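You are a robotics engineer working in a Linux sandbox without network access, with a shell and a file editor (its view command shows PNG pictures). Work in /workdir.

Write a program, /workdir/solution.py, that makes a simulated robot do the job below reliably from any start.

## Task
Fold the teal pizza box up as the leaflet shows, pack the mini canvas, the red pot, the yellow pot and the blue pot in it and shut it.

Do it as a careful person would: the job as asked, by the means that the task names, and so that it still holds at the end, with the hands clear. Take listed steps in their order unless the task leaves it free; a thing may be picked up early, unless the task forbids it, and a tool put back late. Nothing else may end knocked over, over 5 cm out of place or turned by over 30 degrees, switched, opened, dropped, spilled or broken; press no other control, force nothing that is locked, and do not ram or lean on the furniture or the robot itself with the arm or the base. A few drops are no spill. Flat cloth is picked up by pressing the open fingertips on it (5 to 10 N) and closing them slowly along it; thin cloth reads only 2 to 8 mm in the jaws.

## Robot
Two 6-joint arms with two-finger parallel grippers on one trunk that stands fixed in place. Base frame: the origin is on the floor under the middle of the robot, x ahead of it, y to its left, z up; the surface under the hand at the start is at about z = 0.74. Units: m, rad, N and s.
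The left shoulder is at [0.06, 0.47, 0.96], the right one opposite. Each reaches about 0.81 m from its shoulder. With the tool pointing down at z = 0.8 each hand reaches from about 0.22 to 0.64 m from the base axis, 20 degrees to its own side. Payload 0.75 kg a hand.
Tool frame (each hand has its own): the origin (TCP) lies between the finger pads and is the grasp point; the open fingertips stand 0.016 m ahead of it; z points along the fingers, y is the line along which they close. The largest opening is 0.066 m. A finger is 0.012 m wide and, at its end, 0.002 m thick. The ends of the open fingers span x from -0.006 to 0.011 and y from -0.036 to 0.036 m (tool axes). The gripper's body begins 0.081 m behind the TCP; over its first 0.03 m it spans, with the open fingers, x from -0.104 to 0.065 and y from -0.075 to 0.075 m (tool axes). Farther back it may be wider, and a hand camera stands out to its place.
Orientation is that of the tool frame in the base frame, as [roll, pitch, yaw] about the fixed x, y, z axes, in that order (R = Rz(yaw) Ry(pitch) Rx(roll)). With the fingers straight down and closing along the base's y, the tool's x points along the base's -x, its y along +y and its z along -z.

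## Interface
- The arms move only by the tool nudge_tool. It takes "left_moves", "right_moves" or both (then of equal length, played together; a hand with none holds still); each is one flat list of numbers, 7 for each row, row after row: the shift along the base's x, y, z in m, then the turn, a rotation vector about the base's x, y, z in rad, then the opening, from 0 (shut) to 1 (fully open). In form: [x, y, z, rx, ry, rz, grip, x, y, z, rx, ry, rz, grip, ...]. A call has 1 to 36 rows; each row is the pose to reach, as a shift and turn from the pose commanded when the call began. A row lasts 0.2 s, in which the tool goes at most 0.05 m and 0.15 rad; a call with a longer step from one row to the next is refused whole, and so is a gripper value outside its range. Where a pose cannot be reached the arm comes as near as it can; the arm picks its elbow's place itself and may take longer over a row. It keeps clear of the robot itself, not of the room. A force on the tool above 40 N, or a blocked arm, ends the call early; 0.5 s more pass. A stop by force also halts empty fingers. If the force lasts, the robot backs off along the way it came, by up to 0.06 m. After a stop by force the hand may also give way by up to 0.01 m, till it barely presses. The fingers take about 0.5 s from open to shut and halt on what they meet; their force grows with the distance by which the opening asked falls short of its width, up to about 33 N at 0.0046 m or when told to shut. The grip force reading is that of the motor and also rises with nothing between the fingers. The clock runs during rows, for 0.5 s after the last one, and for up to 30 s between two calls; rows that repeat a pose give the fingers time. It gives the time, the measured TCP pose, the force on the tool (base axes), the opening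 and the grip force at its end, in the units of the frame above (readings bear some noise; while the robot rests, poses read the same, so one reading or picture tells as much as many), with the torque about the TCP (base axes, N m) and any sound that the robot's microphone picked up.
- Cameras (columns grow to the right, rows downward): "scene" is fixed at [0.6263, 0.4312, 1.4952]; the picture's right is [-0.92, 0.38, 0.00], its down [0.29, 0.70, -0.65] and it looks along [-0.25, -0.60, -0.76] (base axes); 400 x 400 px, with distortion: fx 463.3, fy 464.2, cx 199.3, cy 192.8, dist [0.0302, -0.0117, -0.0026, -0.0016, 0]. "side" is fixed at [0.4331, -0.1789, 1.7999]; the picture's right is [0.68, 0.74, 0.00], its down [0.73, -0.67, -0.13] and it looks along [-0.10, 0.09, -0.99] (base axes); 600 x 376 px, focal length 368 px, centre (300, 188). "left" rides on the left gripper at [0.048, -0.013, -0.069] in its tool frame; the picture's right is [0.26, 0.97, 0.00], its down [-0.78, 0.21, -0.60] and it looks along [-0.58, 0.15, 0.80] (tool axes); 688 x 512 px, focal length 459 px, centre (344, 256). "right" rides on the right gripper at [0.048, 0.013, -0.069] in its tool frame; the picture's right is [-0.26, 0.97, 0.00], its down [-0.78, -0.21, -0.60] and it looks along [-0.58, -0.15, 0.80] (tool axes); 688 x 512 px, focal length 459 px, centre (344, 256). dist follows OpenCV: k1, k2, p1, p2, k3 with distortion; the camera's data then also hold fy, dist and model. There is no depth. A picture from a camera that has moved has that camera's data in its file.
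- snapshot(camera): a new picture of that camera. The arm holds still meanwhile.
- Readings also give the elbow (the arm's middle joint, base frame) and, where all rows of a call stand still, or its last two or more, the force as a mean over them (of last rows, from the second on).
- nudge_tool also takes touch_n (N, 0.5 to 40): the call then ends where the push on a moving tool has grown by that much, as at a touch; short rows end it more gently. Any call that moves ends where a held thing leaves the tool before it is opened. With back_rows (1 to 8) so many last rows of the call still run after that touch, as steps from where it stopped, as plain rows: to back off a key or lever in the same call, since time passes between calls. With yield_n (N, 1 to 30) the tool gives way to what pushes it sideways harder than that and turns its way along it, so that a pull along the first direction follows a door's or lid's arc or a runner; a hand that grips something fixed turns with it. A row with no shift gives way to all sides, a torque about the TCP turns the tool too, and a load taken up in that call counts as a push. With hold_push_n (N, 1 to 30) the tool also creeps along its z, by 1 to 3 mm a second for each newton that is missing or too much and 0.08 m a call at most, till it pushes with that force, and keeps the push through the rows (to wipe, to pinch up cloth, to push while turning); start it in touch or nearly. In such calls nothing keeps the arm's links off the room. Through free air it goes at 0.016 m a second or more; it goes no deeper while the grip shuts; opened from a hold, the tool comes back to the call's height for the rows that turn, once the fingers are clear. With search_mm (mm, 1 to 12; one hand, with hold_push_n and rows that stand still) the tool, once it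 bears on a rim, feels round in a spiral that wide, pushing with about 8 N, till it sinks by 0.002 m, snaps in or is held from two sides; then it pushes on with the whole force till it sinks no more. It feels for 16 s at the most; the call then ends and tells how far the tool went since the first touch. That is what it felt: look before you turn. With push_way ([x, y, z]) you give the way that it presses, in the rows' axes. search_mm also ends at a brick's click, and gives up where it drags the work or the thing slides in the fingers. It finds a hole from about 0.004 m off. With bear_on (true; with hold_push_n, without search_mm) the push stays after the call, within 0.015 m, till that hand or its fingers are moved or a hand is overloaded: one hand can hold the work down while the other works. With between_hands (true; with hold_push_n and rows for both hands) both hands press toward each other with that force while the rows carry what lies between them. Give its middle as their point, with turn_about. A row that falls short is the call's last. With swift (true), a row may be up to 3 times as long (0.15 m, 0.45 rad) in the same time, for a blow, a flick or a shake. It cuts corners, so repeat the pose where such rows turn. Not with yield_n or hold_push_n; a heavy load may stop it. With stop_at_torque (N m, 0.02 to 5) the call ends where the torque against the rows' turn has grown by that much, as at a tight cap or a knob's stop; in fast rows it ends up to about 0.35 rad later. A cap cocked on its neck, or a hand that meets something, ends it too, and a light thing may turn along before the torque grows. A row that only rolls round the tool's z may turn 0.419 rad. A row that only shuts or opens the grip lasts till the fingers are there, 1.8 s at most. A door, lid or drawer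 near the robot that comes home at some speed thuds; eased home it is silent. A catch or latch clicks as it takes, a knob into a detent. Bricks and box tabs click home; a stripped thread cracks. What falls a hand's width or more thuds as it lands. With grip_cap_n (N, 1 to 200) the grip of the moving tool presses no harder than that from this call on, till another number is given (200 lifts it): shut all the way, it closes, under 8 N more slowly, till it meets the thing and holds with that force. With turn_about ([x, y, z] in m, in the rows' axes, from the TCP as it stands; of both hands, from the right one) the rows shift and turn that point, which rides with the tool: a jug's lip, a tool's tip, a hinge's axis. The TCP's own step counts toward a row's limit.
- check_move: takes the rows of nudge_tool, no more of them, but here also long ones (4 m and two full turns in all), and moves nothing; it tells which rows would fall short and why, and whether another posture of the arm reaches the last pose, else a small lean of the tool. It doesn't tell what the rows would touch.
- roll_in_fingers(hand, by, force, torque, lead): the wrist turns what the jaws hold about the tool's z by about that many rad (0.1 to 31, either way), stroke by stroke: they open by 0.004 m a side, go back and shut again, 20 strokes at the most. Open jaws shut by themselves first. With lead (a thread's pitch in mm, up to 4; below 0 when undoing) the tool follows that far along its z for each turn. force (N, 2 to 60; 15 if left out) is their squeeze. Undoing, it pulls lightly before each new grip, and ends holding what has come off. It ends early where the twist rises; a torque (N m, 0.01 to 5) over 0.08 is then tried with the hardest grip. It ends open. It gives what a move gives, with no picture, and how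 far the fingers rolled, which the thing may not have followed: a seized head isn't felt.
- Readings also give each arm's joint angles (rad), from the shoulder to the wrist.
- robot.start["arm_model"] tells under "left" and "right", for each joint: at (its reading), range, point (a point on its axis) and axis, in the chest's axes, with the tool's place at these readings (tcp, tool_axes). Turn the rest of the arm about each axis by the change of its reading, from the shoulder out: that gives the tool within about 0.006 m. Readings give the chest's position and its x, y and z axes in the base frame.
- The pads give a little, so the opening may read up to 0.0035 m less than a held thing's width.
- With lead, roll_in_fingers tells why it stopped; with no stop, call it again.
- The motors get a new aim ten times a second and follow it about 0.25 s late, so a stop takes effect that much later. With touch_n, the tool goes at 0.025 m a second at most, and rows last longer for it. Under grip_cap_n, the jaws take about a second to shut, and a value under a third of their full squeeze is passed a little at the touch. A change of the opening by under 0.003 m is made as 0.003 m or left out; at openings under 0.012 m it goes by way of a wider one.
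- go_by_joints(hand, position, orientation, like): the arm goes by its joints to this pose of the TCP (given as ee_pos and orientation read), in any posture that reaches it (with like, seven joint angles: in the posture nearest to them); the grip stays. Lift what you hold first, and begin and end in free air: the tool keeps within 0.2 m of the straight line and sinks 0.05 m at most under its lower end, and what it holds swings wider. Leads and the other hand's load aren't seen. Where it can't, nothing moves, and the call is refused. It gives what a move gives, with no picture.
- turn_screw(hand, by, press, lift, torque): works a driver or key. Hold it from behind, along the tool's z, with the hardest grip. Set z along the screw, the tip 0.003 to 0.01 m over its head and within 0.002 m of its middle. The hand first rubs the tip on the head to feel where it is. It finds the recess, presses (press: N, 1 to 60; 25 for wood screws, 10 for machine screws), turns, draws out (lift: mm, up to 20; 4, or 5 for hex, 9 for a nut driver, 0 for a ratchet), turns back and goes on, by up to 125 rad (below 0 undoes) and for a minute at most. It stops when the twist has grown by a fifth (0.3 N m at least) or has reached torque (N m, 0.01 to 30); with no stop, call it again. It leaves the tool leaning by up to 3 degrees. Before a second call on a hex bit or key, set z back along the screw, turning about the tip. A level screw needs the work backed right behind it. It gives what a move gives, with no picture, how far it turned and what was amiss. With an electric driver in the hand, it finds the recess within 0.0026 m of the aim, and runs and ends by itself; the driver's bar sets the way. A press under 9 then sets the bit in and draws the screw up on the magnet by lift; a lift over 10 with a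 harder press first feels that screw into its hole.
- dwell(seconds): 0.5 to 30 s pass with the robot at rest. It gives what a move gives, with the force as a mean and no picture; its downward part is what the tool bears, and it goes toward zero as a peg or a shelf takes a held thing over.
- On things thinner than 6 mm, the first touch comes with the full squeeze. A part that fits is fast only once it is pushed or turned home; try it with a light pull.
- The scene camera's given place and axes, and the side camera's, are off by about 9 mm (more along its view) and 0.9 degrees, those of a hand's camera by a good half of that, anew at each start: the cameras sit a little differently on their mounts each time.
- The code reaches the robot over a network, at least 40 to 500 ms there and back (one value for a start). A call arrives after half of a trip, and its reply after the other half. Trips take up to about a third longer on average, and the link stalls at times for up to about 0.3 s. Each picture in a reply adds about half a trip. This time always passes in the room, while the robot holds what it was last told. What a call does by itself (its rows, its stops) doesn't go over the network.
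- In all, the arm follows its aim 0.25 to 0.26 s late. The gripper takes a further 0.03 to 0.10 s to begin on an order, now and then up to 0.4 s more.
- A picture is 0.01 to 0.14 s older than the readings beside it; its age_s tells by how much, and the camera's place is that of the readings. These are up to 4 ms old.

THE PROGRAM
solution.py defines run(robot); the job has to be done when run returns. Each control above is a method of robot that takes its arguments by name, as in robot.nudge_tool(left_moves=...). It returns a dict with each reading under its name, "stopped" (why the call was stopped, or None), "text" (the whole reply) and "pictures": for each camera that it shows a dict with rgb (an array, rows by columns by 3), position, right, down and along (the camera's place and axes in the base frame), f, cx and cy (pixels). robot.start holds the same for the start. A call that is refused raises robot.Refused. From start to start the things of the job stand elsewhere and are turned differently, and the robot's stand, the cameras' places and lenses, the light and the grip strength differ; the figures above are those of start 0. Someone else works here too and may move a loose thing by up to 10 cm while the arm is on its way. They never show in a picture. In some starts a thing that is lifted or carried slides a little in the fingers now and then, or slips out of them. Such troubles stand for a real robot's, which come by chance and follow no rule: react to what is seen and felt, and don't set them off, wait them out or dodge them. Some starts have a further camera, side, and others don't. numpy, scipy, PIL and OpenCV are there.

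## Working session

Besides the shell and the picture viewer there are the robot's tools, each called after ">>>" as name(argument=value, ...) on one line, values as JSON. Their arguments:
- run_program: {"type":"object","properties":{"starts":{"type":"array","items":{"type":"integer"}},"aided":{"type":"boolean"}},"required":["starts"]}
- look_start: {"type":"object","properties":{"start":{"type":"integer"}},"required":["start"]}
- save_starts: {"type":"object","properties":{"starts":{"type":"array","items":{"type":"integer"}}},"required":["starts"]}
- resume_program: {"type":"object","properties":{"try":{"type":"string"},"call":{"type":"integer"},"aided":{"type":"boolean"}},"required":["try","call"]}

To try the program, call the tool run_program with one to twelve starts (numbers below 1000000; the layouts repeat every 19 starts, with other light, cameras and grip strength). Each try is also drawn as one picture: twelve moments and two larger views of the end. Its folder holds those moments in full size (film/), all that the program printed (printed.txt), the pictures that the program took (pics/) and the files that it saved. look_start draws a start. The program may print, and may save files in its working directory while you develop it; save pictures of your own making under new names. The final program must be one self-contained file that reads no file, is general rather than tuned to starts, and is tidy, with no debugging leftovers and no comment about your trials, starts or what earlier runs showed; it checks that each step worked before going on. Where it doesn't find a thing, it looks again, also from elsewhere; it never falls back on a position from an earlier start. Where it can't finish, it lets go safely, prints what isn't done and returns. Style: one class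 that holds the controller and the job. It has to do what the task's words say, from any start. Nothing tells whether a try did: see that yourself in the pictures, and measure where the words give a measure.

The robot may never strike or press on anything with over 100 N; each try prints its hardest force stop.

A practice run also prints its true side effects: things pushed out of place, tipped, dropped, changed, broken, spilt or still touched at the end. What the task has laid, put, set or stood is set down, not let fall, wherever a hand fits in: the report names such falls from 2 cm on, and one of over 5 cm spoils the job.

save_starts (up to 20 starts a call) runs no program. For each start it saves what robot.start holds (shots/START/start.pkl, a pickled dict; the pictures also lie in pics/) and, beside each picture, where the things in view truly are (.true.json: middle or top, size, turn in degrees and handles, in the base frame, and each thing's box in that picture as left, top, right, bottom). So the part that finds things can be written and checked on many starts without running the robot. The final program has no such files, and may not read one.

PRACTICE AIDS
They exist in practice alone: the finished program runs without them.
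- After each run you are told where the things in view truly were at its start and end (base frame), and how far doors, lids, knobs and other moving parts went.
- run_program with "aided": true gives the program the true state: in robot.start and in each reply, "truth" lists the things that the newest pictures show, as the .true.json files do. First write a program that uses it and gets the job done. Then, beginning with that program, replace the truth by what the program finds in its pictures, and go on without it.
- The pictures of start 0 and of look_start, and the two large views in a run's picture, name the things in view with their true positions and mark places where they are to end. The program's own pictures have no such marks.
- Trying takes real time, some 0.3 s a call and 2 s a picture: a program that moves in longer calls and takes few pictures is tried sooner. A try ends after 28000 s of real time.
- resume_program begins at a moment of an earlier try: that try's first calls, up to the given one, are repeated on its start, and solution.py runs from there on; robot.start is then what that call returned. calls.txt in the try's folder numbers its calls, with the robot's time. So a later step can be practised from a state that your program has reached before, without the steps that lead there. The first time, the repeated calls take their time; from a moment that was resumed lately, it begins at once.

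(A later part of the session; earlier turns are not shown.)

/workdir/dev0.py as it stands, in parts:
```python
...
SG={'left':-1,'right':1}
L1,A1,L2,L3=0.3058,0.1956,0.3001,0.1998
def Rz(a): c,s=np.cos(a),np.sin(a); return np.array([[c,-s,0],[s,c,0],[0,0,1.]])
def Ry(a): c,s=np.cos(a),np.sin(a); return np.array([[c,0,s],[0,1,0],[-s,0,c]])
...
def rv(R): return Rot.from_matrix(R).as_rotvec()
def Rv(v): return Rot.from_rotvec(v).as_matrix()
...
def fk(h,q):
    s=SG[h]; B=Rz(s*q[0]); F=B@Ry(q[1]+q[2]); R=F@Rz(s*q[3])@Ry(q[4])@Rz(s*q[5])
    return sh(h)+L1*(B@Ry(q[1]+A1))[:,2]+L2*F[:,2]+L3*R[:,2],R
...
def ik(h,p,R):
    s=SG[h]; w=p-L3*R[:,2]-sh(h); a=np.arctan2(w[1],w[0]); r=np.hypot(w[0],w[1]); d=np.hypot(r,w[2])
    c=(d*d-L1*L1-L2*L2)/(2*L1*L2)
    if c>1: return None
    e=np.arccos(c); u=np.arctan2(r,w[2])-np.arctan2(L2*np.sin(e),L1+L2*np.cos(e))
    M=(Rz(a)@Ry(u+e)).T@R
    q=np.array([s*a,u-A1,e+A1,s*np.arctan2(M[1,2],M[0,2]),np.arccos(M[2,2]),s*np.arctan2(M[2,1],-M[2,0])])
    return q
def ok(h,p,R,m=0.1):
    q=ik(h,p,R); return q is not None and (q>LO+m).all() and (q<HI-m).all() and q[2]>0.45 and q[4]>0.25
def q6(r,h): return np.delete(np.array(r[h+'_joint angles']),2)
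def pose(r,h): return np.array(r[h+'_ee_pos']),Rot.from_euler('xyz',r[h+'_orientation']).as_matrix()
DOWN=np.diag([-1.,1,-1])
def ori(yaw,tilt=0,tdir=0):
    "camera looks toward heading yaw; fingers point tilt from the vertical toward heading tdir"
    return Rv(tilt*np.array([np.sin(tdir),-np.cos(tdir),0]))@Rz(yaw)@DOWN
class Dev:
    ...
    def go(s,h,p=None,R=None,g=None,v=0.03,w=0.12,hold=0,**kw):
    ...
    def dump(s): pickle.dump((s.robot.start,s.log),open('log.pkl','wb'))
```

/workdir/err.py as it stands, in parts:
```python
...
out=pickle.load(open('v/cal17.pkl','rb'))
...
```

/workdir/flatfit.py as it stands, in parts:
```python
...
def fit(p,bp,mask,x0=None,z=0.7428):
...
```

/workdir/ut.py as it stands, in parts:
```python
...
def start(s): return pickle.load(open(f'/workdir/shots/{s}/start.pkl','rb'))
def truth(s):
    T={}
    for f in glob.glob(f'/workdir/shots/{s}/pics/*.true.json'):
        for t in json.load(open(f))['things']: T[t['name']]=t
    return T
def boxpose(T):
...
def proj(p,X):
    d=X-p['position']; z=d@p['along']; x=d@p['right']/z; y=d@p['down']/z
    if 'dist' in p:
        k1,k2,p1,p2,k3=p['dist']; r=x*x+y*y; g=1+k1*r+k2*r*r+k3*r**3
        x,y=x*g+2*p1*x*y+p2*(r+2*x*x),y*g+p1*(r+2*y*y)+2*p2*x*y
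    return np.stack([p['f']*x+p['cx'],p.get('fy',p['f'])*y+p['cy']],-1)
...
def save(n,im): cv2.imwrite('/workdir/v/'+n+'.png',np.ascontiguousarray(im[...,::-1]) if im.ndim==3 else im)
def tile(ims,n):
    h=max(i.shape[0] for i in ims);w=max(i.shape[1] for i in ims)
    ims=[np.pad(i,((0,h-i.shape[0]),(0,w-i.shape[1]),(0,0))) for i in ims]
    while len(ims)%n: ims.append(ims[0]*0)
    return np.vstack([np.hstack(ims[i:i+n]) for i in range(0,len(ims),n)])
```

View /workdir/v/a.png

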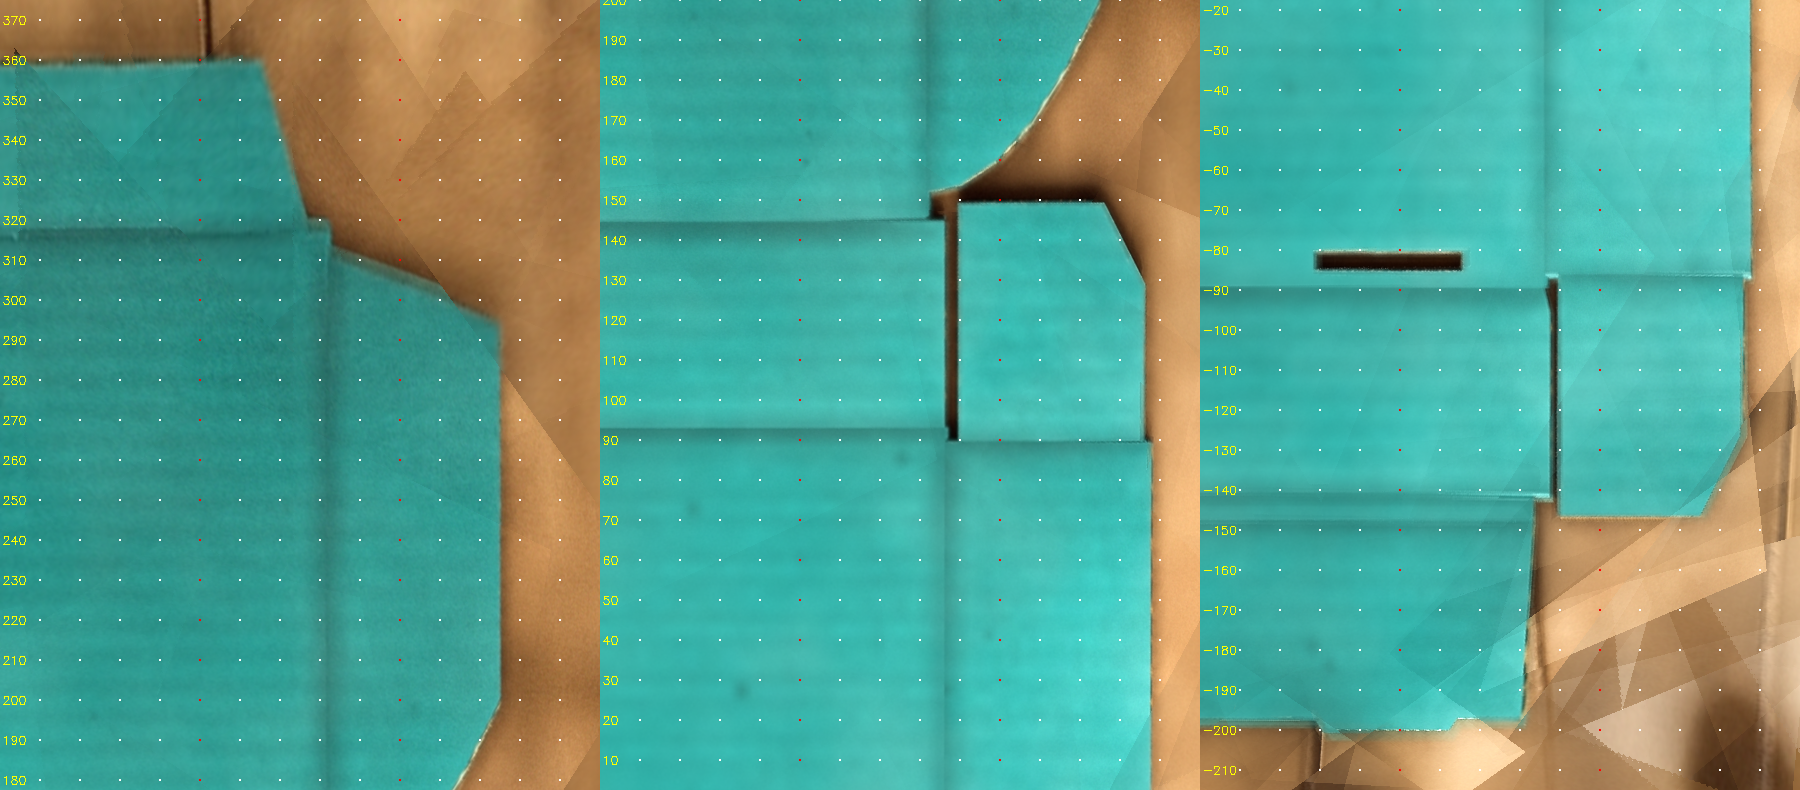

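```bash
cd /workdir
python3 - <<'EOF'
import re
s=open('/workdir/flatfit.py').read()
s=re.sub(r"SIL=.*\n","SIL=[[(0,-199),(29,-199)],[(33,-201.7),(61,-201.7)],[(66,-199),(81,-199),(83.4,-151)],[(90,-148),(126,-148),(136,-127.5),(136,-90)],[(137.8,-88),(137.8,88)],[(136,90),(136,127.5),(126,148),(92,148)],[(100,158.5),(108,168),(125,198.5),(125,293),(84,311.3)],[(77,318),(65.5,358),(0,358)]]\n",s)
s=re.sub(r"LIN=.*\n","LIN=[[(86.5,-86),(86.5,86)],[(0,-93),(84,-93)],[(0,90),(84,90)],[(0,141.3),(80,141.3)],[(0,314.4),(76,314.4)],[(82,150),(82,308)],[(92,86.8),(136,86.8)],[(92,-89.8),(136,-89.8)]]\n",s)
s=re.sub(r"DARK=.*\n","DARK=[[(32,-84.4),(63,-84.4)],[(88.6,-94),(88.6,-140)],[(88,94),(88,140)]]\n",s)
open('/workdir/flatfit.py','w').write(s)
EOF
python3 -c "
from flatfit import *
st,log=pickle.load(open('runs/003_start17/log.pkl','rb'))
old=pickle.load(open('v/cal17.pkl','rb'));bp=boxpose(truth(17)); out=[]
for h in('left','right'):
    S=[dict(log[i-1][-1],pictures=l[2]['pictures']) for i,l in enumerate(log) if l[0]=='snap' and l[1]==h][:28]
    for r in S:
        o=old[len(out)]; (x,s,sd),u=fit(r['pictures'][h],bp,o[5],o[2]); out.append((h,r,x,s,sd,o[5]))
pickle.dump(out,open('v/cal17.pkl','wb'))
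"; python3 err.py
```

```text
left 0 rms [1.32 0.9  0.83 0.46 0.52 0.46] 
  off [ 1.35  1.03 -1.6  -4.33  1.37  0.56] cam [-7.7  0.4  6.5] [-0.44  0.   -0.75] flex [0. 0. 0. 0. 0. 0.] play [0. 0. 0. 0. 0. 0.] [0. 0. 0.]
left 1 rms [1.22 0.84 0.94 0.49 0.53 0.41] 
  off [ 1.35  1.35 -0.35 -4.36  1.41  0.62] cam [-7.5  0.4  4.9] [-0.43 -0.1  -0.69] flex [ 0.   -0.   -0.44 -0.96 -0.24  0.  ] play [0. 0. 0. 0. 0. 0.] [0. 0. 0.]
left 2 rms [1.21 0.85 0.93 0.49 0.54 0.4 ] 
  off [ 1.34  0.69 -0.19 -4.36  1.43  0.6 ] cam [-7.5  0.3  4.8] [-0.42 -0.08 -0.71] flex [-0.   -0.   -0.43 -0.53  0.18  0.  ] play [ 0.    0.69 -0.19 -0.08 -0.1   0.  ] [0. 0. 0.]
left 3 rms [0.65 0.74 0.78 0.43 0.5  0.38] 
  off [ 1.24  0.24 -0.49 -4.37  1.05  0.56] cam [-6.9  0.4  4.6] [-0.45 -0.15 -0.67] flex [ 0.   -0.01  0.22 -0.2   0.27  0.  ] play [ 0.    0.24 -0.49 -0.04 -0.06 -0.  ] [ 2.4 -5.  -1.3]
[[-0.1 -0.2 -0.5 -0.2  0.7 -0.1  0.2  0.1 -0.5  0.3  1.1  0.   0.7  0.4 -0.6 -0.5  0.1 -0.1  0.9  0.5  0.2 -0.2  0.4  0.4 -2.   0.  -1.7 -0.6]
 [-0.3  0.8  0.3 -0.2  1.3 -0.  -0.1 -1.3  1.5  1.1  0.9 -0.7  0.4 -0.6 -1.8  0.3  0.7 -0.1 -0.8 -0.4 -0.   0.2 -0.4  0.4 -0.2 -0.6  0.4 -0.6]
 [ 0.1  0.9 -0.1 -0.4 -0.4 -0.8 -0.5  1.3  1.5 -0.1 -1.  -0.9  1.  -0.3 -0.1  1.2  0.8  0.3  0.8 -0.6 -1.1  0.6 -0.9  0.1  0.9 -1.1  0.  -0.3]
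 [ 0.5  0.1  0.1 -0.4 -0.8 -0.3 -0.1 -0.5 -0.3 -0.2 -0.8 -0.4  0.2  0.5  0.1 -0.1  0.  -0.3  0.4  0.7 -1.1  0.1 -0.2  0.2 -0.5  0.1  0.5 -0.3]
 [ 0.2  0.  -0.2 -0.1 -0.5 -0.5  0.1  0.5  0.9 -0.1 -0.2 -0.1  1.2 -0.6  0.   0.9  0.6  0.5  0.6  0.2  1.1  0.4 -0.2  0.1  0.4 -0.1 -0.8  0. ]
 [-0.6 -0.1 -0.2 -0.1 -0.8  0.4 -0.   0.   0.3 -0.5 -0.6 -0.1  0.1 -0.2  0.1 -0.1 -0.1 -0.2  0.5  0.8  0.2  0.3 -0.7 -0.2 -0.3 -0.   0.5  0.1]]
right 0 rms [0.81 1.2  1.14 0.54 0.62 0.37] 
  off [-1.04  0.85 -0.78  1.48  1.54 -1.29] cam [ 2.8 -1.2  7.2] [ 0.49  0.45 -0.48] flex [0. 0. 0. 0. 0. 0.] play [0. 0. 0. 0. 0. 0.] [0. 0. 0.]
right 1 rms [0.79 1.2  0.97 0.59 0.67 0.35] 
  off [-1.01  1.19 -1.81  1.41  1.46 -1.25] cam [ 2.9 -1.1  6.1] [ 0.48  0.46 -0.5 ] flex [ 0.   -0.03  0.33 -0.64 -0.8   0.  ] play [0. 0. 0. 0. 0. 0.] [0. 0. 0.]
right 2 rms [0.75 1.2  0.96 0.58 0.66 0.36] 
  off [-1.02  0.61 -0.94  1.43  1.47 -1.28] cam [ 2.9 -1.   6.2] [ 0.5   0.46 -0.49] flex [-0.   -0.04  0.36 -0.66  0.02  0.  ] play [ 0.    0.61 -0.94  0.01 -0.19  0.  ] [0. 0. 0.]
right 3 rms [0.68 0.79 0.86 0.44 0.63 0.34] 
  off [-0.27  0.19 -0.41  1.53  1.06 -0.69] cam [ 3.  -0.8  8.9] [ 0.35  0.35 -0.44] flex [-0.   -0.    0.34  0.18  0.22  0.  ] play [ 0.    0.19 -0.41  0.04 -0.09 -0.  ] [ 7.5 -2.   2.7]
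[[-0.6 -0.  -0.  -0.6  0.7  0.9 -0.5  0.   0.1  0.6 -0.5 -0.3 -0.5  0.2  2.2  0.5 -0.2  1.9 -0.3  0.3  0.1 -0.2 -0.2 -0.1  0.2 -0.5 -0.8 -0.1]
 [ 0.1 -1.8  0.1 -1.4 -0.4  0.7  0.4  1.1  1.  -0.1  0.  -0.3  0.7 -0.2  0.4 -0.6  0.3 -1.7  1.6  0.8 -0.1 -0.1  0.4 -0.5 -1.1 -0.3 -0.1  0. ]
 [-0.2  0.5  0.2 -0.2  0.6 -1.1 -1.  -0.4  0.5  0.4 -1.5  1.4 -1.2  1.2  0.5  0.3 -1.1 -0.3  0.1  0.6  0.6 -0.3 -0.8 -1.   0.6 -1.4  1.9  0.4]
 [-0.4  0.5  0.6  0.4  0.1 -0.4  0.1 -0.9  0.   0.2  0.1  0.   0.  -0.1 -0.5 -0.4 -0.4  1.  -0.2  0.3 -1.   0.3 -0.  -0.   0.2 -0.5  0.3  0.5]
 [-0.1 -0.2  0.3 -0.7 -0.2  0.1 -0.6 -0.3 -0.   0.3 -0.8 -0.2 -0.5  0.3  0.7  0.3  0.3 -0.2  0.4  0.   0.1 -0.6 -0.2 -1.1  0.8 -0.9  2.2 -0.3]
 [-0.   0.4  0.1  0.2  0.4 -0.3 -0.1 -0.2 -0.1 -0.   0.   0.2 -0.2  0.2 -0.2 -0.  -0.1  1.4 -0.  -0.6  0.1  0.  -0.1 -0.2  0.1 -0.1 -0.  -0.2]]
```

```bash
cd /workdir
python3 -c "
from ut import *
st,log=pickle.load(open('runs/003_start17/log.pkl','rb'))
ims=[]
for h in('left','right'):
    S=[dict(log[i-1][-1],pictures=l[2]['pictures']) for i,l in enumerate(log) if l[0]=='snap' and l[1]==h][27:]
    print([r[h+'_opening'] for r in S])
    for k in(0,2,4):
        im=(255*(S[k]['pictures'][h]['rgb']/255)**0.6).astype(np.uint8)
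        for x in range(0,688,50):
            for y in range(0,512,50): im[y:y+2,x:x+2]=(255,0,0) if x%100==0 and y%100==0 else (255,255,0)
        ims.append(im)
save('a',tile(ims,3))
"
```

```text
[0.0659, 0.0499, 0.033, 0.02, 0.0099, 0.004, 0.0, 0.0658]
[0.0659, 0.0499, 0.033, 0.02, 0.0099, 0.004, 0.0, 0.0656]
```

View /workdir/v/a.png

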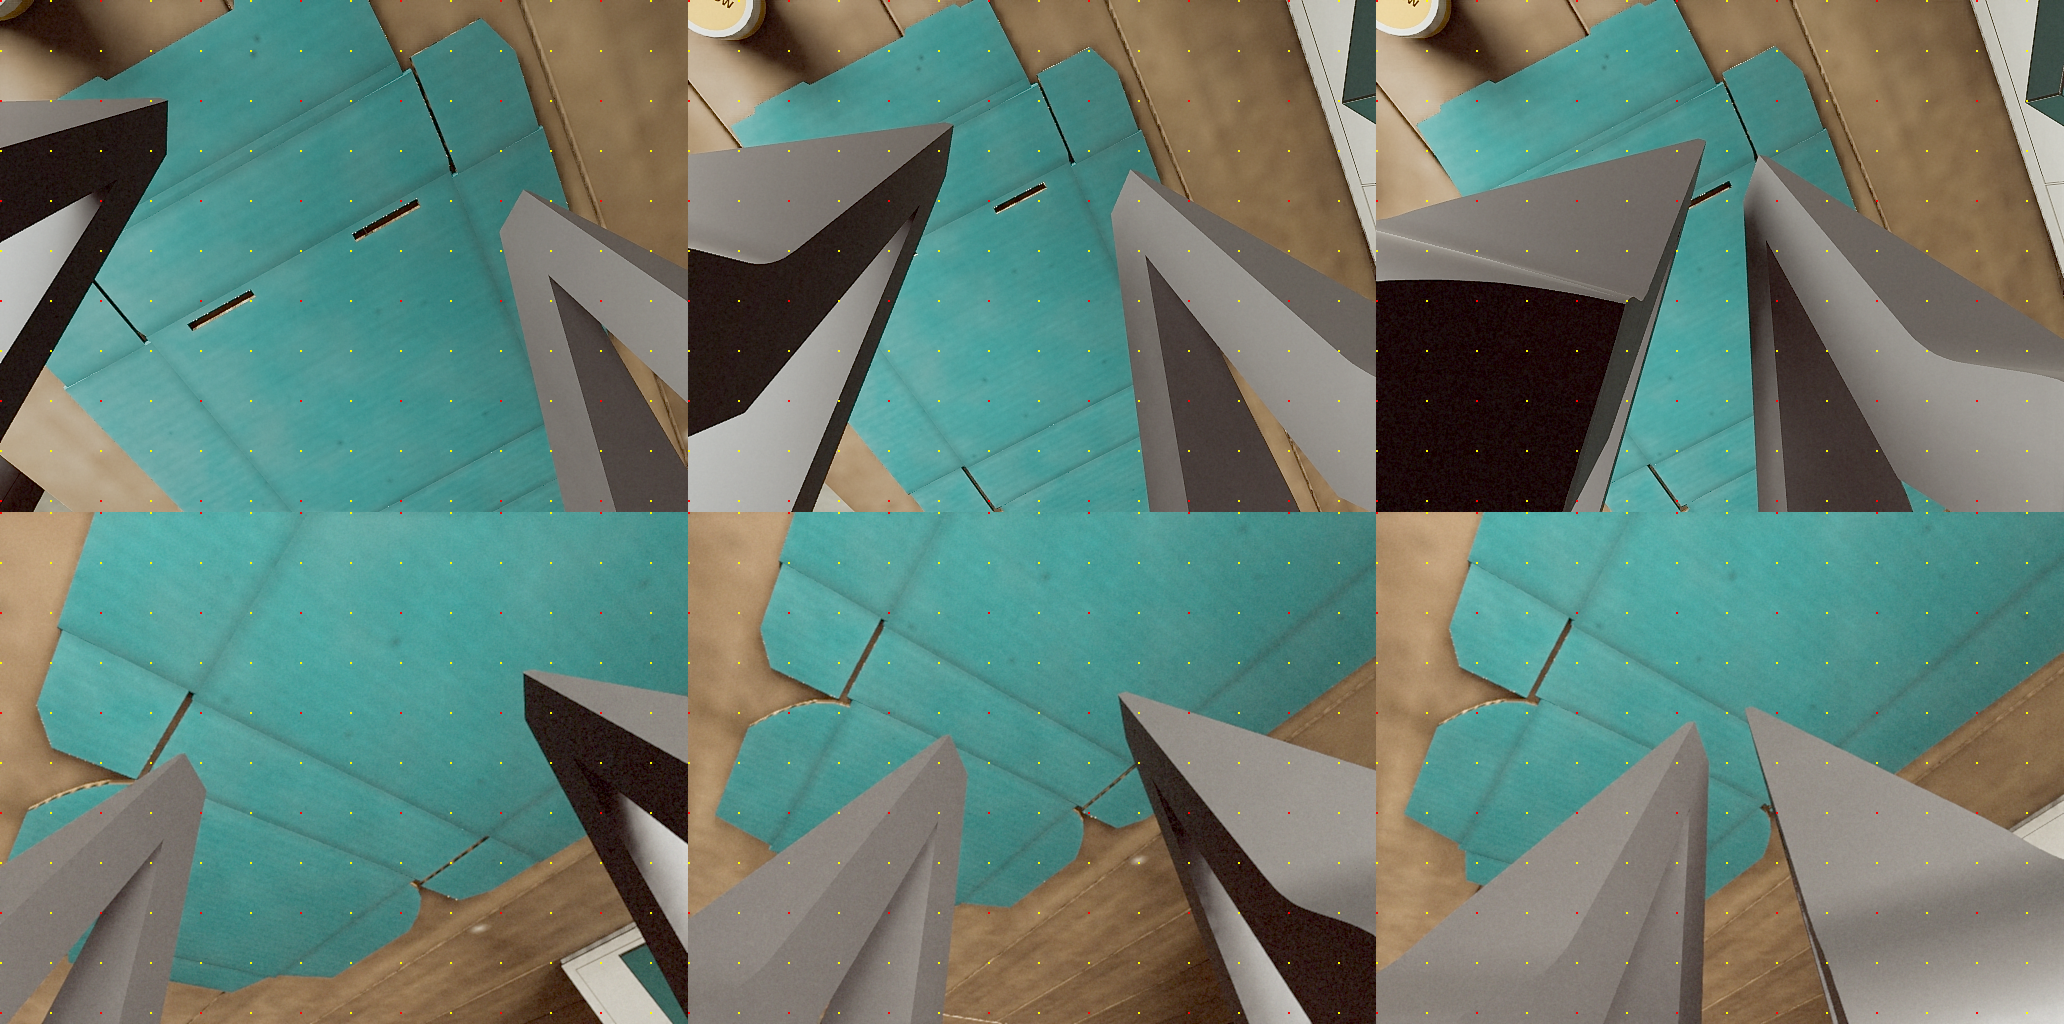

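```bash
cd /workdir; cat > fing.py <<'EOF'
from ut import *
from dev0 import *
from scipy.optimize import least_squares
st,log=pickle.load(open('runs/003_start17/log.pkl','rb'))
obs={'left':[(.0659,-1,0,168,101),(.0659,-1,1,167,154),(.0659,1,0,523,190),(.0659,1,1,500,233),(.033,-1,0,265,126),(.033,-1,1,258,174),(.033,1,0,442,170),(.033,1,1,424,212),(.0099,-1,0,329,142),(.0099,1,0,382,156)],
'right':[(.0659,-1,0,185,243),(.0659,-1,1,206,281),(.0659,1,0,524,162),(.0659,1,1,525,206),(.033,-1,0,263,225),(.033,-1,1,279,266),(.033,1,0,431,183),(.033,1,1,437,226),(.0099,-1,0,319,211),(.0099,1,0,370,197)]}
C={}
for h in SG:
    p=st['pictures'][h]; P,R=pose(st,h)
    C[h]=(R.T@(p['position']-P),R.T@np.c_[p['right'],p['down'],p['along']],p['f'])
    print(h,C[h][0],C[h][1].T.ravel(),p['f'])
CR={'left':np.radians([-.44,-.1,-.7]),'right':np.radians([.45,.42,-.47])}
CP={'left':np.array([-7.2,.4,5])/1000,'right':np.array([2.9,-1,7.2])/1000}
def cam(h,x): 
    M=Rv(x[3:6])@C[h][1]; return dict(position=C[h][0]+x[:3],right=M[:,0],down=M[:,1],along=M[:,2],f=C[h][2],cx=344,cy=256)
def res(x):
    r=[]
    for k,h in enumerate(SG):
        c=cam(h,x[6*k:6*k+6])
        for o,s,w,u,v in obs[h]: r+=list(proj(c,np.array([x[12+w],s*(o/2+x[16]),x[14+w]]))-[u,v])
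        r+=list((x[6*k:6*k+3]-CP[h])/0.002)+list((x[6*k+3:6*k+6]-CR[h])/0.004)
    return np.array(r)
o=least_squares(res,np.r_[np.zeros(12),0.005,-.005,.016,.016,0]); print(o.x*1000,o.fun.round(1))
def back(h,o_,s,u,v):
    k=list(SG).index(h); c=cam(h,o.x[6*k:6*k+6]); d=c['along']+c['right']*(u-344)/c['f']+c['down']*(v-256)/c['f']
    return ((c['position']+d*(s*(o_/2+o.x[16])-c['position'][1])/d[1])*1000).round(1)
print('far edge',back('left',.0659,1,565,511),back('left',.0659,-1,0,441),back('right',.0659,-1,158,511),back('right',.0659,1,688,489))
print('near edge',back('left',.0659,1,688,301),back('left',.033,1,688,375),back('right',.0659,1,688,305),back('right',.033,1,595,383),back('left',.033,-1,75,264),back('right',.033,-1,163,440))
# outer silhouette edges: planes through the camera, tip; intersect them
Ns=[]
for h,o_,s,a,b in [('left',.0659,-1,(166,99),(0,101)),('left',.033,-1,(262,124),(0,152)),('left',.0099,-1,(325,140),(0,220)),('left',.0659,1,(525,190),(688,286)),('left',.033,1,(445,170),(688,300)),('left',.0099,1,(385,155),(688,316)),('right',.0659,1,(528,159),(688,183)),('right',.033,1,(436,180),(688,259)),('right',.0099,1,(374,195),(688,347)),('right',.0659,-1,(182,242),(0,350)),('right',.033,-1,(260,223),(0,405)),('right',.0099,-1,(316,210),(0,473))]:
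    k=list(SG).index(h); c=cam(h,o.x[6*k:6*k+6]); d=[c['along']+c['right']*(u-344)/c['f']+c['down']*(v-256)/c['f'] for u,v in(a,b)]
    n=np.cross(*d)*[1,s,1]; n/=np.linalg.norm(n); Ns.append(np.r_[n,n@(c['position']*[1,s,1]-[0,o_/2,0])])
Ns=np.array(Ns)
for z in(0.016,0,-0.02,-0.04):
    r=np.linalg.lstsq(Ns[:,:2],Ns[:,3]-Ns[:,2]*z); print(z,r[0]*1000,np.sqrt(r[1]/12)*1000)
EOF
python3 fing.py; python3 -c "
from ut import *
print([start(s)['pictures']['left']['f'] for s in range(19)])
from dev0 import *
for s in range(5):
  st=start(s)
  for h in SG:
    p=st['pictures'][h]; P,R=pose(st,h); print(R.T@(p['position']-P),(R.T@np.c_[p['right'],p['down'],p['along']]).T.ravel())
"
```

```text
left [ 0.0475 -0.0127 -0.0698] [ 0.255   0.967  -0.0006 -0.7768  0.2046 -0.5958 -0.5758  0.1525  0.8032] 458.8
right [ 0.0477  0.0121 -0.0704] [-0.2554  0.9668 -0.0013 -0.7764 -0.2059 -0.5958 -0.5762 -0.1513  0.8032] 458.8
[-6.9013  1.117   4.8544 -7.1932 -1.9743 -6.4193  2.6013 -0.9728  7.3456 -2.5216  7.565   6.9602  8.6014 -1.0054 12.5516 12.3633 -0.0071] [ 0.4  0.1 -1.1 -0.8 -0.8  0.6 -0.4 -1.4  0.6 -0.3 -0.9  0.6  0.2  0.3 -0.4  1.7  1.1 -0.   1.  -0.7  0.1  0.4 -0.1  0.1 -0.1  1.4 -0.2 -0.4 -0.5 -1.6 -0.8 -0.   0.6
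  1.9 -0.9 -0.8 -0.  -3.   0.1  0.9  1.9  1.3  0.1 -0.4 -0.3  1.6 -0.1  0.   0.1 -2.6  0.1  3.8]
far edge [-12.4  32.9 -37.1] [ -7.7 -32.9 -39.8] [ -9.3 -32.9 -31. ] [ -4.5  32.9 -39.1]
near edge [ 18.2  32.9 -28.8] [ 23.2  16.5 -45.8] [ 16.5  32.9 -33.4] [ 34.6  16.5 -52.1] [ 31.5 -16.5 -55.3] [ 15.5 -16.5 -37.5]
0.016 [7.7492 0.1612] [0.1306]
0 [11.2214  6.8615] [0.2896]
-0.02 [15.5616 15.2369] [0.7443]
-0.04 [19.9018 23.6124] [1.2057]
[458.8, 458.8, 458.8, 458.8, 458.8, 458.8, 458.8, 458.8, 458.8, 458.8, 458.8, 458.8, 458.8, 458.8, 458.8, 458.8, 458.8, 458.8, 458.8]
[ 0.048  -0.0122 -0.0695] [ 0.256   0.9666 -0.0001 -0.7757  0.2054 -0.5968 -0.5768  0.1529  0.8024]
[ 0.0482  0.0131 -0.0707] [-0.2549  0.967  -0.0004 -0.7767 -0.205  -0.5955 -0.576  -0.1515  0.8033]
[ 0.0476 -0.0122 -0.0694] [ 0.2551  0.9669  0.0006 -0.7767  0.2053 -0.5955 -0.576   0.1515  0.8034]
[ 0.0478  0.013  -0.0703] [-0.2561  0.9667 -0.0001 -0.7755 -0.2056 -0.5969 -0.5771 -0.1528  0.8022]
[ 0.0482 -0.0129 -0.0694] [ 0.2551  0.967  -0.0009 -0.7751  0.2039 -0.5981 -0.5781  0.1532  0.8015]
[ 0.0481  0.0126 -0.0703] [-0.2574  0.9663  0.0002 -0.7751 -0.2063 -0.5972 -0.577  -0.1538  0.8021]
[ 0.0474 -0.0126 -0.0695] [ 0.2554  0.9669 -0.0006 -0.7755  0.2044 -0.5973 -0.5775  0.153   0.8019]
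[ 0.0471  0.0122 -0.0701] [-0.2564  0.9666 -0.0018 -0.7754 -0.2067 -0.5966 -0.577  -0.1517  0.8025]
[ 0.0468 -0.0128 -0.0686] [ 0.2544  0.9671  0.0015 -0.7752  0.2049 -0.5976 -0.5782  0.1509  0.8017]
[ 0.0484  0.0119 -0.0705] [-0.2576  0.9662  0.0007 -0.7741 -0.2059 -0.5985 -0.5782 -0.1547  0.801 ]
```

```bash
cd /workdir
cat >> dev0.py <<'EOF'
def jac(h,q):
    s=SG[h]; B=Rz(s*q[0]); F=B@Ry(q[1]+q[2]); G=F@Rz(s*q[3]); R=G@Ry(q[4])@Rz(s*q[5])
    e=L1*(B@Ry(q[1]+A1))[:,2]; w=e+L2*F[:,2]; t=w+L3*R[:,2]
    ax=[s*B[:,2],B[:,1],B[:,1],s*F[:,2],G[:,1],s*R[:,2]]; o=[0*e,0*e,e,w,w,w]
    return np.array([np.r_[np.cross(a,t-b),a] for a,b in zip(ax,o)]).T
def grav(h,q):
    s=SG[h]; B=Rz(s*q[0]); F=B@Ry(q[1]+q[2]); G=F@Rz(s*q[3]); R=G@Ry(q[4])@Rz(s*q[5])
    e=L1*(B@Ry(q[1]+A1))[:,2]; w=e+L2*F[:,2]; t=w+0.08*R[:,2]
    T=lambda ax,o,ms: sum(m*np.cross(p-o,[0,0,-9.8])@ax for m,p in ms)
    ms=[(0.8,e*.7),(0.7,(e+w)/2),(0.8,t)]
    return np.array([0,T(B[:,1],0,ms),T(B[:,1],e,ms[1:]),T(s*F[:,2],w,ms[2:]),T(G[:,1],w,ms[2:]),0])
EOF
cat > fric.py <<'EOF'
from ut import *
from dev0 import *
from scipy.optimize import least_squares
st,log=pickle.load(open('runs/003_start17/log.pkl','rb'))
for h in SG:
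    G=[l for l in log if l[0]=='go' and l[1]==h]
    Q=np.array([q6(l[-1],h) for l in G]); GR=np.array([grav(h,q) for q in Q])
    F=lambda r:np.r_[r.get(h+'_wrist_force',r.get(h+'_mean force')),r[h+'_torque']]
    TAU=np.array([jac(h,q).T@F(l[-1]) for q,l in zip(Q,G)])
    def qc(x): return np.array([ik(h,l[2]+x[:3],l[3]@Rv(x[3:6])) for l in G])
    def res(x):
        return ((Q-qc(x)-x[6:12]*TAU-x[12:18]*GR)*1000).ravel()
    o=least_squares(res,np.zeros(18)); x=o.x
    print(h,'dp',x[:3]*1000,'dR',x[3:6],'start rot',rv(pose(st,h)[1].T@DOWN),'\n 1/k',x[6:12],'\n grav',x[12:18],'\n rms',o.fun.reshape(-1,6).std(0))
    C=qc(x); step=np.diff(C,axis=0); D=(Q-C)[1:]*1000
    # direction of the last bit of the path
    last=[]
    for a,b in zip(G,G[1:]):
        r=rv(b[3]@a[3].T); t=.85; last.append(ik(h,b[2],b[3])-ik(h,a[2]+t*(b[2]-a[2]),Rv(r*t)@a[3]))
    last=np.array(last)
    for j in range(6):
        for s in(1,-1):
            m=last[:,j]*s>0.012
            A=np.c_[np.ones(m.sum()),GR[1:][m,j]]; c=np.linalg.lstsq(A,D[m,j])[0]
            print('  j',j,s,m.sum(),'mean',D[m,j].mean().round(1),'sd',D[m,j].std().round(1),'fit',c.round(1),(A@c-D[m,j]).std().round(1),'tau',TAU[1:][m,j].mean().round(2),'g',GR[:,j].min().round(2),GR[:,j].max().round(2))
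EOF
python3 fric.py
```

```text
left dp [ 2.0958 -0.319   5.9573] dR [ 0.002 -0.017  0.002] start rot [ 0.0036 -0.017   0.0006] 
 1/k [ 0.0012 -0.0021  0.0028 -0.0007 -0.0005  0.0541] 
 grav [-25.0019   0.0028   0.0032   0.0174   0.0023   0.    ] 
 rms [ 4.479  11.807   4.4968  2.679   4.3626  3.16  ]
  j 0 1 10 mean -3.8 sd 1.5 fit [-3.8  0. ] 1.5 tau -0.16 g 0.0 0.0
  j 0 -1 7 mean 4.2 sd 1.9 fit [4.2 0. ] 1.9 tau 0.61 g 0.0 0.0
  j 1 1 15 mean 8.8 sd 4.5 fit [-9.6  2.2] 4.1 tau 1.02 g 3.29 9.64
  j 1 -1 11 mean 34.1 sd 5.4 fit [8.6 3.6] 2.8 tau -0.02 g 3.29 9.64
  j 2 1 10 mean -1.3 sd 4.8 fit [16.1 -5.6] 4.8 tau -3.07 g 2.83 3.62
  j 2 -1 15 mean 20.7 sd 6.8 fit [4.6 4.9] 6.7 tau 3.39 g 2.83 3.62
  j 3 1 10 mean -4.0 sd 1.8 fit [-3.7  4.8] 1.8 tau -0.05 g -0.29 0.2
  j 3 -1 9 mean 5.0 sd 3.5 fit [ 3.5 29.5] 2.2 tau 0.09 g -0.29 0.2
  j 4 1 15 mean -3.0 sd 5.7 fit [-5.  44.5] 4.8 tau 1.6 g -0.04 0.28
  j 4 -1 12 mean 4.1 sd 3.9 fit [  5.8 -19.2] 3.7 tau -1.49 g -0.04 0.28
  j 5 1 15 mean -4.8 sd 3.3 fit [-4.8  0. ] 3.3 tau -0.07 g 0.0 0.0
  j 5 -1 14 mean 7.7 sd 2.4 fit [7.7 0. ] 2.4 tau 0.08 g 0.0 0.0
right dp [-0.8562  0.4917 11.7946] dR [-0.024  -0.0102 -0.0036] start rot [-0.0196 -0.0099  0.0087] 
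 1/k [ 0.0008 -0.0012  0.0028 -0.0071 -0.0008  0.0589] 
 grav [-10.9974   0.0027   0.0032   0.0245   0.0011   0.    ] 
 rms [ 4.2235 12.8621  5.1387  3.4659  4.823   3.9127]
  j 0 1 14 mean -4.9 sd 2.3 fit [-4.9  0. ] 2.3 tau -0.47 g 0.0 0.0
  j 0 -1 13 mean 1.7 sd 2.0 fit [1.7 0. ] 2.0 tau 0.21 g 0.0 0.0
  j 1 1 15 mean 8.1 sd 5.2 fit [12.2 -0.5] 5.2 tau 0.77 g 3.26 9.03
  j 1 -1 12 mean 30.0 sd 4.5 fit [11.2  3.1] 2.6 tau 0.0 g 3.26 9.03
  j 2 1 15 mean 0.1 sd 5.4 fit [-49.1  16.3] 4.1 tau -3.03 g 2.65 3.44
  j 2 -1 16 mean 23.1 sd 7.0 fit [-28.7  16.2] 6.2 tau 3.69 g 2.65 3.44
  j 3 1 9 mean -9.1 sd 4.2 fit [-7.3 11.8] 4.1 tau -0.01 g -0.3 0.29
  j 3 -1 14 mean 2.7 sd 4.0 fit [ 2.8 13.2] 3.6 tau -0.03 g -0.3 0.29
  j 4 1 16 mean -5.4 sd 5.1 fit [-5.5  4.9] 5.1 tau 1.35 g -0.11 0.32
  j 4 -1 11 mean 4.4 sd 5.5 fit [ 0.5 35.2] 4.3 tau -1.39 g -0.11 0.32
  j 5 1 15 mean -8.0 sd 2.5 fit [-8.  0.] 2.5 tau -0.12 g 0.0 0.0
  j 5 -1 15 mean 9.0 sd 4.6 fit [9. 0.] 4.6 tau 0.1 g 0.0 0.0
```

```bash
cd /workdir; cat > solution.py <<'EOF'
import sys,time; sys.path.insert(0,'/workdir')
from dev0 import *
def run(robot):
    d=Dev(robot); rng=np.random.default_rng(2); t0=time.time()
    for h in SG:
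        s=SG[h]
        for p,R in [([0.33,-s*0.3,0.9],ori(s*0.5)),([0.38,-s*0.05,0.83],ori(s*0.9,0.3,s*0.9)),([0.5,-s*0.05,0.83],ori(s*0.3,0.7,s*1.2)),([0.36,-s*0.15,0.83],ori(s*2.0,0.4,s*-0.8)),([0.33,-s*0.36,1.0],ori(s*0.3))]:
            print(ok(h,np.array(p),R))
            r=robot.go_by_joints(hand=h,position=p,orientation=[float(x) for x in Rot.from_matrix(R).as_euler('xyz')])
            d.cmd[h]=[np.array(p),R,1.0]; d.log.append(('gbj',h,np.array(p),R,1,r))
            print(r['clock'],pose(r,h)[0]-p,time.time()-t0)
            q0=ik(h,np.array(p),R); q=q0
            for k in range(10):
                q=q0+rng.uniform(-0.035,0.035,6)
                d.go(h,*fk(h,q),v=0.008,w=0.03)
            d.r=robot.dwell(seconds=3); d.log.append(('dwell',h,*d.cmd[h],d.r))
    print(time.time()-t0)
    d.dump()
EOF
```

```text
(no output)
```

>>> run_program(starts=[17,6], aided=true)

```text
start 17: the program ran to its end; ended at 174 s after 120 calls; force stops 0; side effects: none; picture: runs/004_start17/film.png
truly, at the start (base frame, m): teal pizza box middle [0.408, -0.032, 0.741], turned 177.0 degrees; mini canvas middle [0.551, 0.341, 0.749], turned -136.0 degrees; teal pizza box inside top [0.408, -0.034, 0.743], turned 177.0 degrees; red pot middle [0.433, 0.311, 0.75], turned -96.0 degrees; yellow pot middle [0.379, 0.222, 0.75], turned -60.0 degrees; blue pot middle [0.285, 0.218, 0.75], turned -122.0 degrees; teal pizza box right side middle [0.296, -0.026, 0.741], turned to 0.0 degrees (shut 90.0, open 0.0); teal pizza box right back ear middle [0.289, -0.142, 0.741], turned to 0.0 degrees (shut 90.0, open 0.0); teal pizza box right front ear middle [0.303, 0.091, 0.741], turned to -0.0 degrees (shut 90.0, open 0.0); teal pizza box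 back wall middle [0.401, -0.15, 0.741], turned to -0.0 degrees (shut 90.0, open 0.0); teal pizza box front wall middle [0.415, 0.085, 0.741], turned to -0.0 degrees (shut 90.0, open 0.0); teal pizza box wall top middle [0.416, 0.113, 0.741], turned to -0.0 degrees (shut 90.0, open 0.0); teal pizza box inner wall middle [0.418, 0.142, 0.741], turned to 0.0 degrees (shut 90.0, open 0.0); teal pizza box right lid wing middle [0.292, -0.259, 0.741], turned to 0.0 degrees (shut 90.0, open 0.0); teal pizza box left side middle [0.52, -0.039, 0.741], turned to 0.0 degrees (shut 90.0, open 0.0); teal pizza box lid middle [0.394, -0.261, 0.741], turned to 0.0 degrees (shut 90.0, open 0.0)
truly, at the end (base frame, m): teal pizza box middle [0.408, -0.032, 0.741], turned 177.0 degrees; mini canvas middle [0.551, 0.341, 0.749], turned -136.0 degrees; teal pizza box inside top [0.408, -0.034, 0.743], turned 177.0 degrees; red pot middle [0.433, 0.311, 0.75], turned -96.0 degrees; yellow pot middle [0.379, 0.222, 0.75], turned -60.0 degrees; blue pot middle [0.285, 0.218, 0.75], turned -122.0 degrees; teal pizza box lid flap middle [0.388, -0.369, 0.741], turned to 0.0 degrees (shut 90.0, open 0.0); teal pizza box right lid wing middle [0.292, -0.259, 0.741], turned to 0.0 degrees (shut 90.0, open 0.0); teal pizza box lid middle [0.394, -0.261, 0.741], turned to 0.0 degrees (shut 90.0, open 0.0); teal pizza box left lid wing middle [0.496, -0.271, 0.741], turned to 0.0 degrees (shut 90.0, open 0.0); teal pizza box right back ear middle [0.289, -0.142, 0.741], turned to 0.0 degrees (shut 90.0, open 0.0); teal pizza box back wall middle [0.401, -0.15, 0.741], turned to -0.0 degrees (shut 90.0, open 0.0); teal pizza box inner wall middle [0.418, 0.142, 0.741], turned to 0.0 degrees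 (shut 90.0, open 0.0); teal pizza box left back ear middle [0.513, -0.156, 0.741], turned to 0.0 degrees (shut 90.0, open 0.0); teal pizza box wall top middle [0.416, 0.113, 0.741], turned to -0.0 degrees (shut 90.0, open 0.0); teal pizza box right front ear middle [0.303, 0.091, 0.741], turned to -0.0 degrees (shut 90.0, open 0.0)
truly, parts that move: teal pizza box right side turns from 90 (shut) to 0 (open) degrees: 0 at the start, 0 to 0 on the way, 0 at the end; teal pizza box right back ear turns from 90 (shut) to 0 (open) degrees: 0 at the start, 0 to 0 on the way, 0 at the end; teal pizza box right front ear turns from 90 (shut) to 0 (open) degrees: -0 at the start, -0 to -0 on the way, -0 at the end; teal pizza box back wall turns from 90 (shut) to 0 (open) degrees: -0 at the start, -0 to -0 on the way, -0 at the end; teal pizza box front wall turns from 90 (shut) to 0 (open) degrees: -0 at the start, -0 to -0 on the way, -0 at the end; teal pizza box wall top turns from 90 (shut) to 0 (open) degrees: -0 at the start, -0 to -0 on the way, -0 at the end; teal pizza box inner wall turns from 90 (shut) to 0 (open) degrees: 0 at the start, 0 to 0 on the way, 0 at the end; teal pizza box right lid wing turns from 90 (shut) to 0 (open) degrees: 0 at the start, 0 to 0 on the way, 0 at the end
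True
1.2 [-0.0002  0.0017 -0.0012] 1.6929421424865723
True
17.4 [-0.0056  0.0064 -0.0096] 18.72810387611389
True
36.0 [-0.0068  0.0041 -0.0118] 46.4471116065979
True
55.1 [-0.0018  0.0045 -0.0145] 73.34275579452515
True
73.8 [ 0.0003 -0.0007 -0.0061] 100.80961561203003
True
89.8 [-0.0018  0.0004 -0.0069] 123.45621132850647
True
106.2 [-0.0049 -0.0073 -0.0097] 145.57340097427368
True
125.0 [-0.0071 -0.0041 -0.012 ] 170.3151912689209
True
143.1 [-0.001  -0.0041 -0.0143] 194.28977298736572
True
160.1 [ 0.0007  0.0011 -0.0052] 216.14861416816711
233.8472855091095

start 6: the program ran to its end; ended at 199 s after 120 calls; force stops 0; side effects: none; picture: runs/004_start6/film.png
truly, at the start (base frame, m): teal pizza box middle [0.353, -0.101, 0.741], turned 156.0 degrees; mini canvas middle [0.607, 0.053, 0.749], turned -36.0 degrees; teal pizza box inside top [0.352, -0.102, 0.743], turned 156.0 degrees; red pot middle [0.4, 0.166, 0.75], turned -153.0 degrees; yellow pot middle [0.57, -0.175, 0.75], turned 171.0 degrees; blue pot middle [0.603, 0.168, 0.75], turned -156.0 degrees; teal pizza box back wall middle [0.304, -0.208, 0.741], turned to -0.0 degrees (shut 90.0, open 0.0); teal pizza box right back ear middle [0.203, -0.161, 0.741], turned to 0.0 degrees (shut 90.0, open 0.0); teal pizza box right side middle [0.25, -0.054, 0.741], turned to 0.0 degrees (shut 90.0, open 0.0); teal pizza box right front ear middle [0.299, 0.053, 0.741], turned to -0.0 degrees (shut 90.0, open 0.0); teal pizza box left back ear middle [0.407, -0.253, 0.741], turned to 0.0 degrees (shut 90.0, open 0.0); teal pizza box left side middle [0.455, -0.147, 0.741], turned to 0.0 degrees (shut 90.0, open 0.0); teal pizza box inner wall middle [0.425, 0.059, 0.741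], turned to 0.0 degrees (shut 90.0, open 0.0); teal pizza box wall top middle [0.413, 0.033, 0.741], turned to -0.0 degrees (shut 90.0, open 0.0); teal pizza box lid middle [0.258, -0.31, 0.741], turned to 0.0 degrees (shut 90.0, open 0.0); teal pizza box front wall middle [0.401, 0.006, 0.741], turned to -0.0 degrees (shut 90.0, open 0.0)
truly, at the end (base frame, m): teal pizza box middle [0.353, -0.101, 0.741], turned 156.0 degrees; mini canvas middle [0.607, 0.053, 0.749], turned -36.0 degrees; teal pizza box inside top [0.352, -0.102, 0.743], turned 156.0 degrees; red pot middle [0.4, 0.166, 0.75], turned -153.0 degrees; yellow pot middle [0.57, -0.175, 0.75], turned 171.0 degrees; blue pot middle [0.603, 0.168, 0.75], turned -156.0 degrees; teal pizza box left lid wing middle [0.35, -0.355, 0.741], turned to 0.0 degrees (shut 90.0, open 0.0); teal pizza box lid middle [0.258, -0.31, 0.741], turned to 0.0 degrees (shut 90.0, open 0.0); teal pizza box lid flap middle [0.214, -0.407, 0.741], turned to 0.0 degrees (shut 90.0, open 0.0); teal pizza box left back ear middle [0.407, -0.253, 0.741], turned to 0.0 degrees (shut 90.0, open 0.0); teal pizza box back wall middle [0.304, -0.208, 0.741], turned to -0.0 degrees (shut 90.0, open 0.0); teal pizza box right lid wing middle [0.164, -0.271, 0.741], turned to 0.0 degrees (shut 90.0, open 0.0); teal pizza box right back ear middle [0.203, -0.161, 0.741], turned to 0.0 degrees (shut 90.0, open 0.0); teal pizza box left side middle [0.455, -0.147, 0.741], turned to 0.0 degrees (shut 90.0, open 0.0); leaflet middle [0.665, -0.426, 0.873], turned -141.0 degrees; teal pizza box right side middle [0.25, -0.054, 0.741], turned to 0.0 degrees (shut 90.0, open 0.0)
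truly, parts that move: teal pizza box back wall turns from 90 (shut) to 0 (open) degrees: -0 at the start, -0 to -0 on the way, -0 at the end; teal pizza box right back ear turns from 90 (shut) to 0 (open) degrees: 0 at the start, 0 to 0 on the way, 0 at the end; teal pizza box right side turns from 90 (shut) to 0 (open) degrees: 0 at the start, 0 to 0 on the way, 0 at the end; teal pizza box right front ear turns from 90 (shut) to 0 (open) degrees: -0 at the start, -0 to -0 on the way, -0 at the end; teal pizza box left back ear turns from 90 (shut) to 0 (open) degrees: 0 at the start, 0 to 0 on the way, 0 at the end; teal pizza box left side turns from 90 (shut) to 0 (open) degrees: 0 at the start, 0 to 0 on the way, 0 at the end; teal pizza box inner wall turns from 90 (shut) to 0 (open) degrees: 0 at the start, 0 to 0 on the way, 0 at the end; teal pizza box wall top turns from 90 (shut) to 0 (open) degrees: -0 at the start, -0 to -0 on the way, -0 at the end
True
1.9 [-0.0029 -0.0005 -0.0069] 1.7394580841064453
True
20.5 [-0.0056  0.0059 -0.0095] 23.695043802261353
True
41.2 [-0.0062  0.0036 -0.0118] 53.35696005821228
True
62.8 [-0.0025  0.0045 -0.0148] 84.751544713974
True
84.2 [ 1.0e-04 -3.0e-04 -6.3e-03] 115.1467878818512
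True
102.2 [-0.0019  0.0004 -0.0067] 139.53040623664856
True
121.0 [-0.0051 -0.0071 -0.01  ] 163.9920210838318
True
142.4 [-0.0071 -0.0044 -0.0128] 190.1090748310089
True
163.0 [-0.0019 -0.0037 -0.014 ] 216.9768362045288
True
182.5 [ 0.0015  0.0009 -0.0056] 240.52404165267944
257.64841747283936
```

```bash
cd /workdir; ls runs; cat runs/004*/printed.txt
```

```text
002_start1
003_start17
004_start17
004_start6
True
1.2 [-0.0002  0.0017 -0.0012] 1.6929421424865723
True
17.4 [-0.0056  0.0064 -0.0096] 18.72810387611389
True
36.0 [-0.0068  0.0041 -0.0118] 46.4471116065979
True
55.1 [-0.0018  0.0045 -0.0145] 73.34275579452515
True
73.8 [ 0.0003 -0.0007 -0.0061] 100.80961561203003
True
89.8 [-0.0018  0.0004 -0.0069] 123.45621132850647
True
106.2 [-0.0049 -0.0073 -0.0097] 145.57340097427368
True
125.0 [-0.0071 -0.0041 -0.012 ] 170.3151912689209
True
143.1 [-0.001  -0.0041 -0.0143] 194.28977298736572
True
160.1 [ 0.0007  0.0011 -0.0052] 216.14861416816711
233.8472855091095
True
1.9 [-0.0029 -0.0005 -0.0069] 1.7394580841064453
True
20.5 [-0.0056  0.0059 -0.0095] 23.695043802261353
True
41.2 [-0.0062  0.0036 -0.0118] 53.35696005821228
True
62.8 [-0.0025  0.0045 -0.0148] 84.751544713974
True
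84.2 [ 1.0e-04 -3.0e-04 -6.3e-03] 115.1467878818512
True
102.2 [-0.0019  0.0004 -0.0067] 139.53040623664856
True
121.0 [-0.0051 -0.0071 -0.01  ] 163.9920210838318
True
142.4 [-0.0071 -0.0044 -0.0128] 190.1090748310089
True
163.0 [-0.0019 -0.0037 -0.014 ] 216.9768362045288
True
182.5 [ 0.0015  0.0009 -0.0056] 240.52404165267944
257.64841747283936
```

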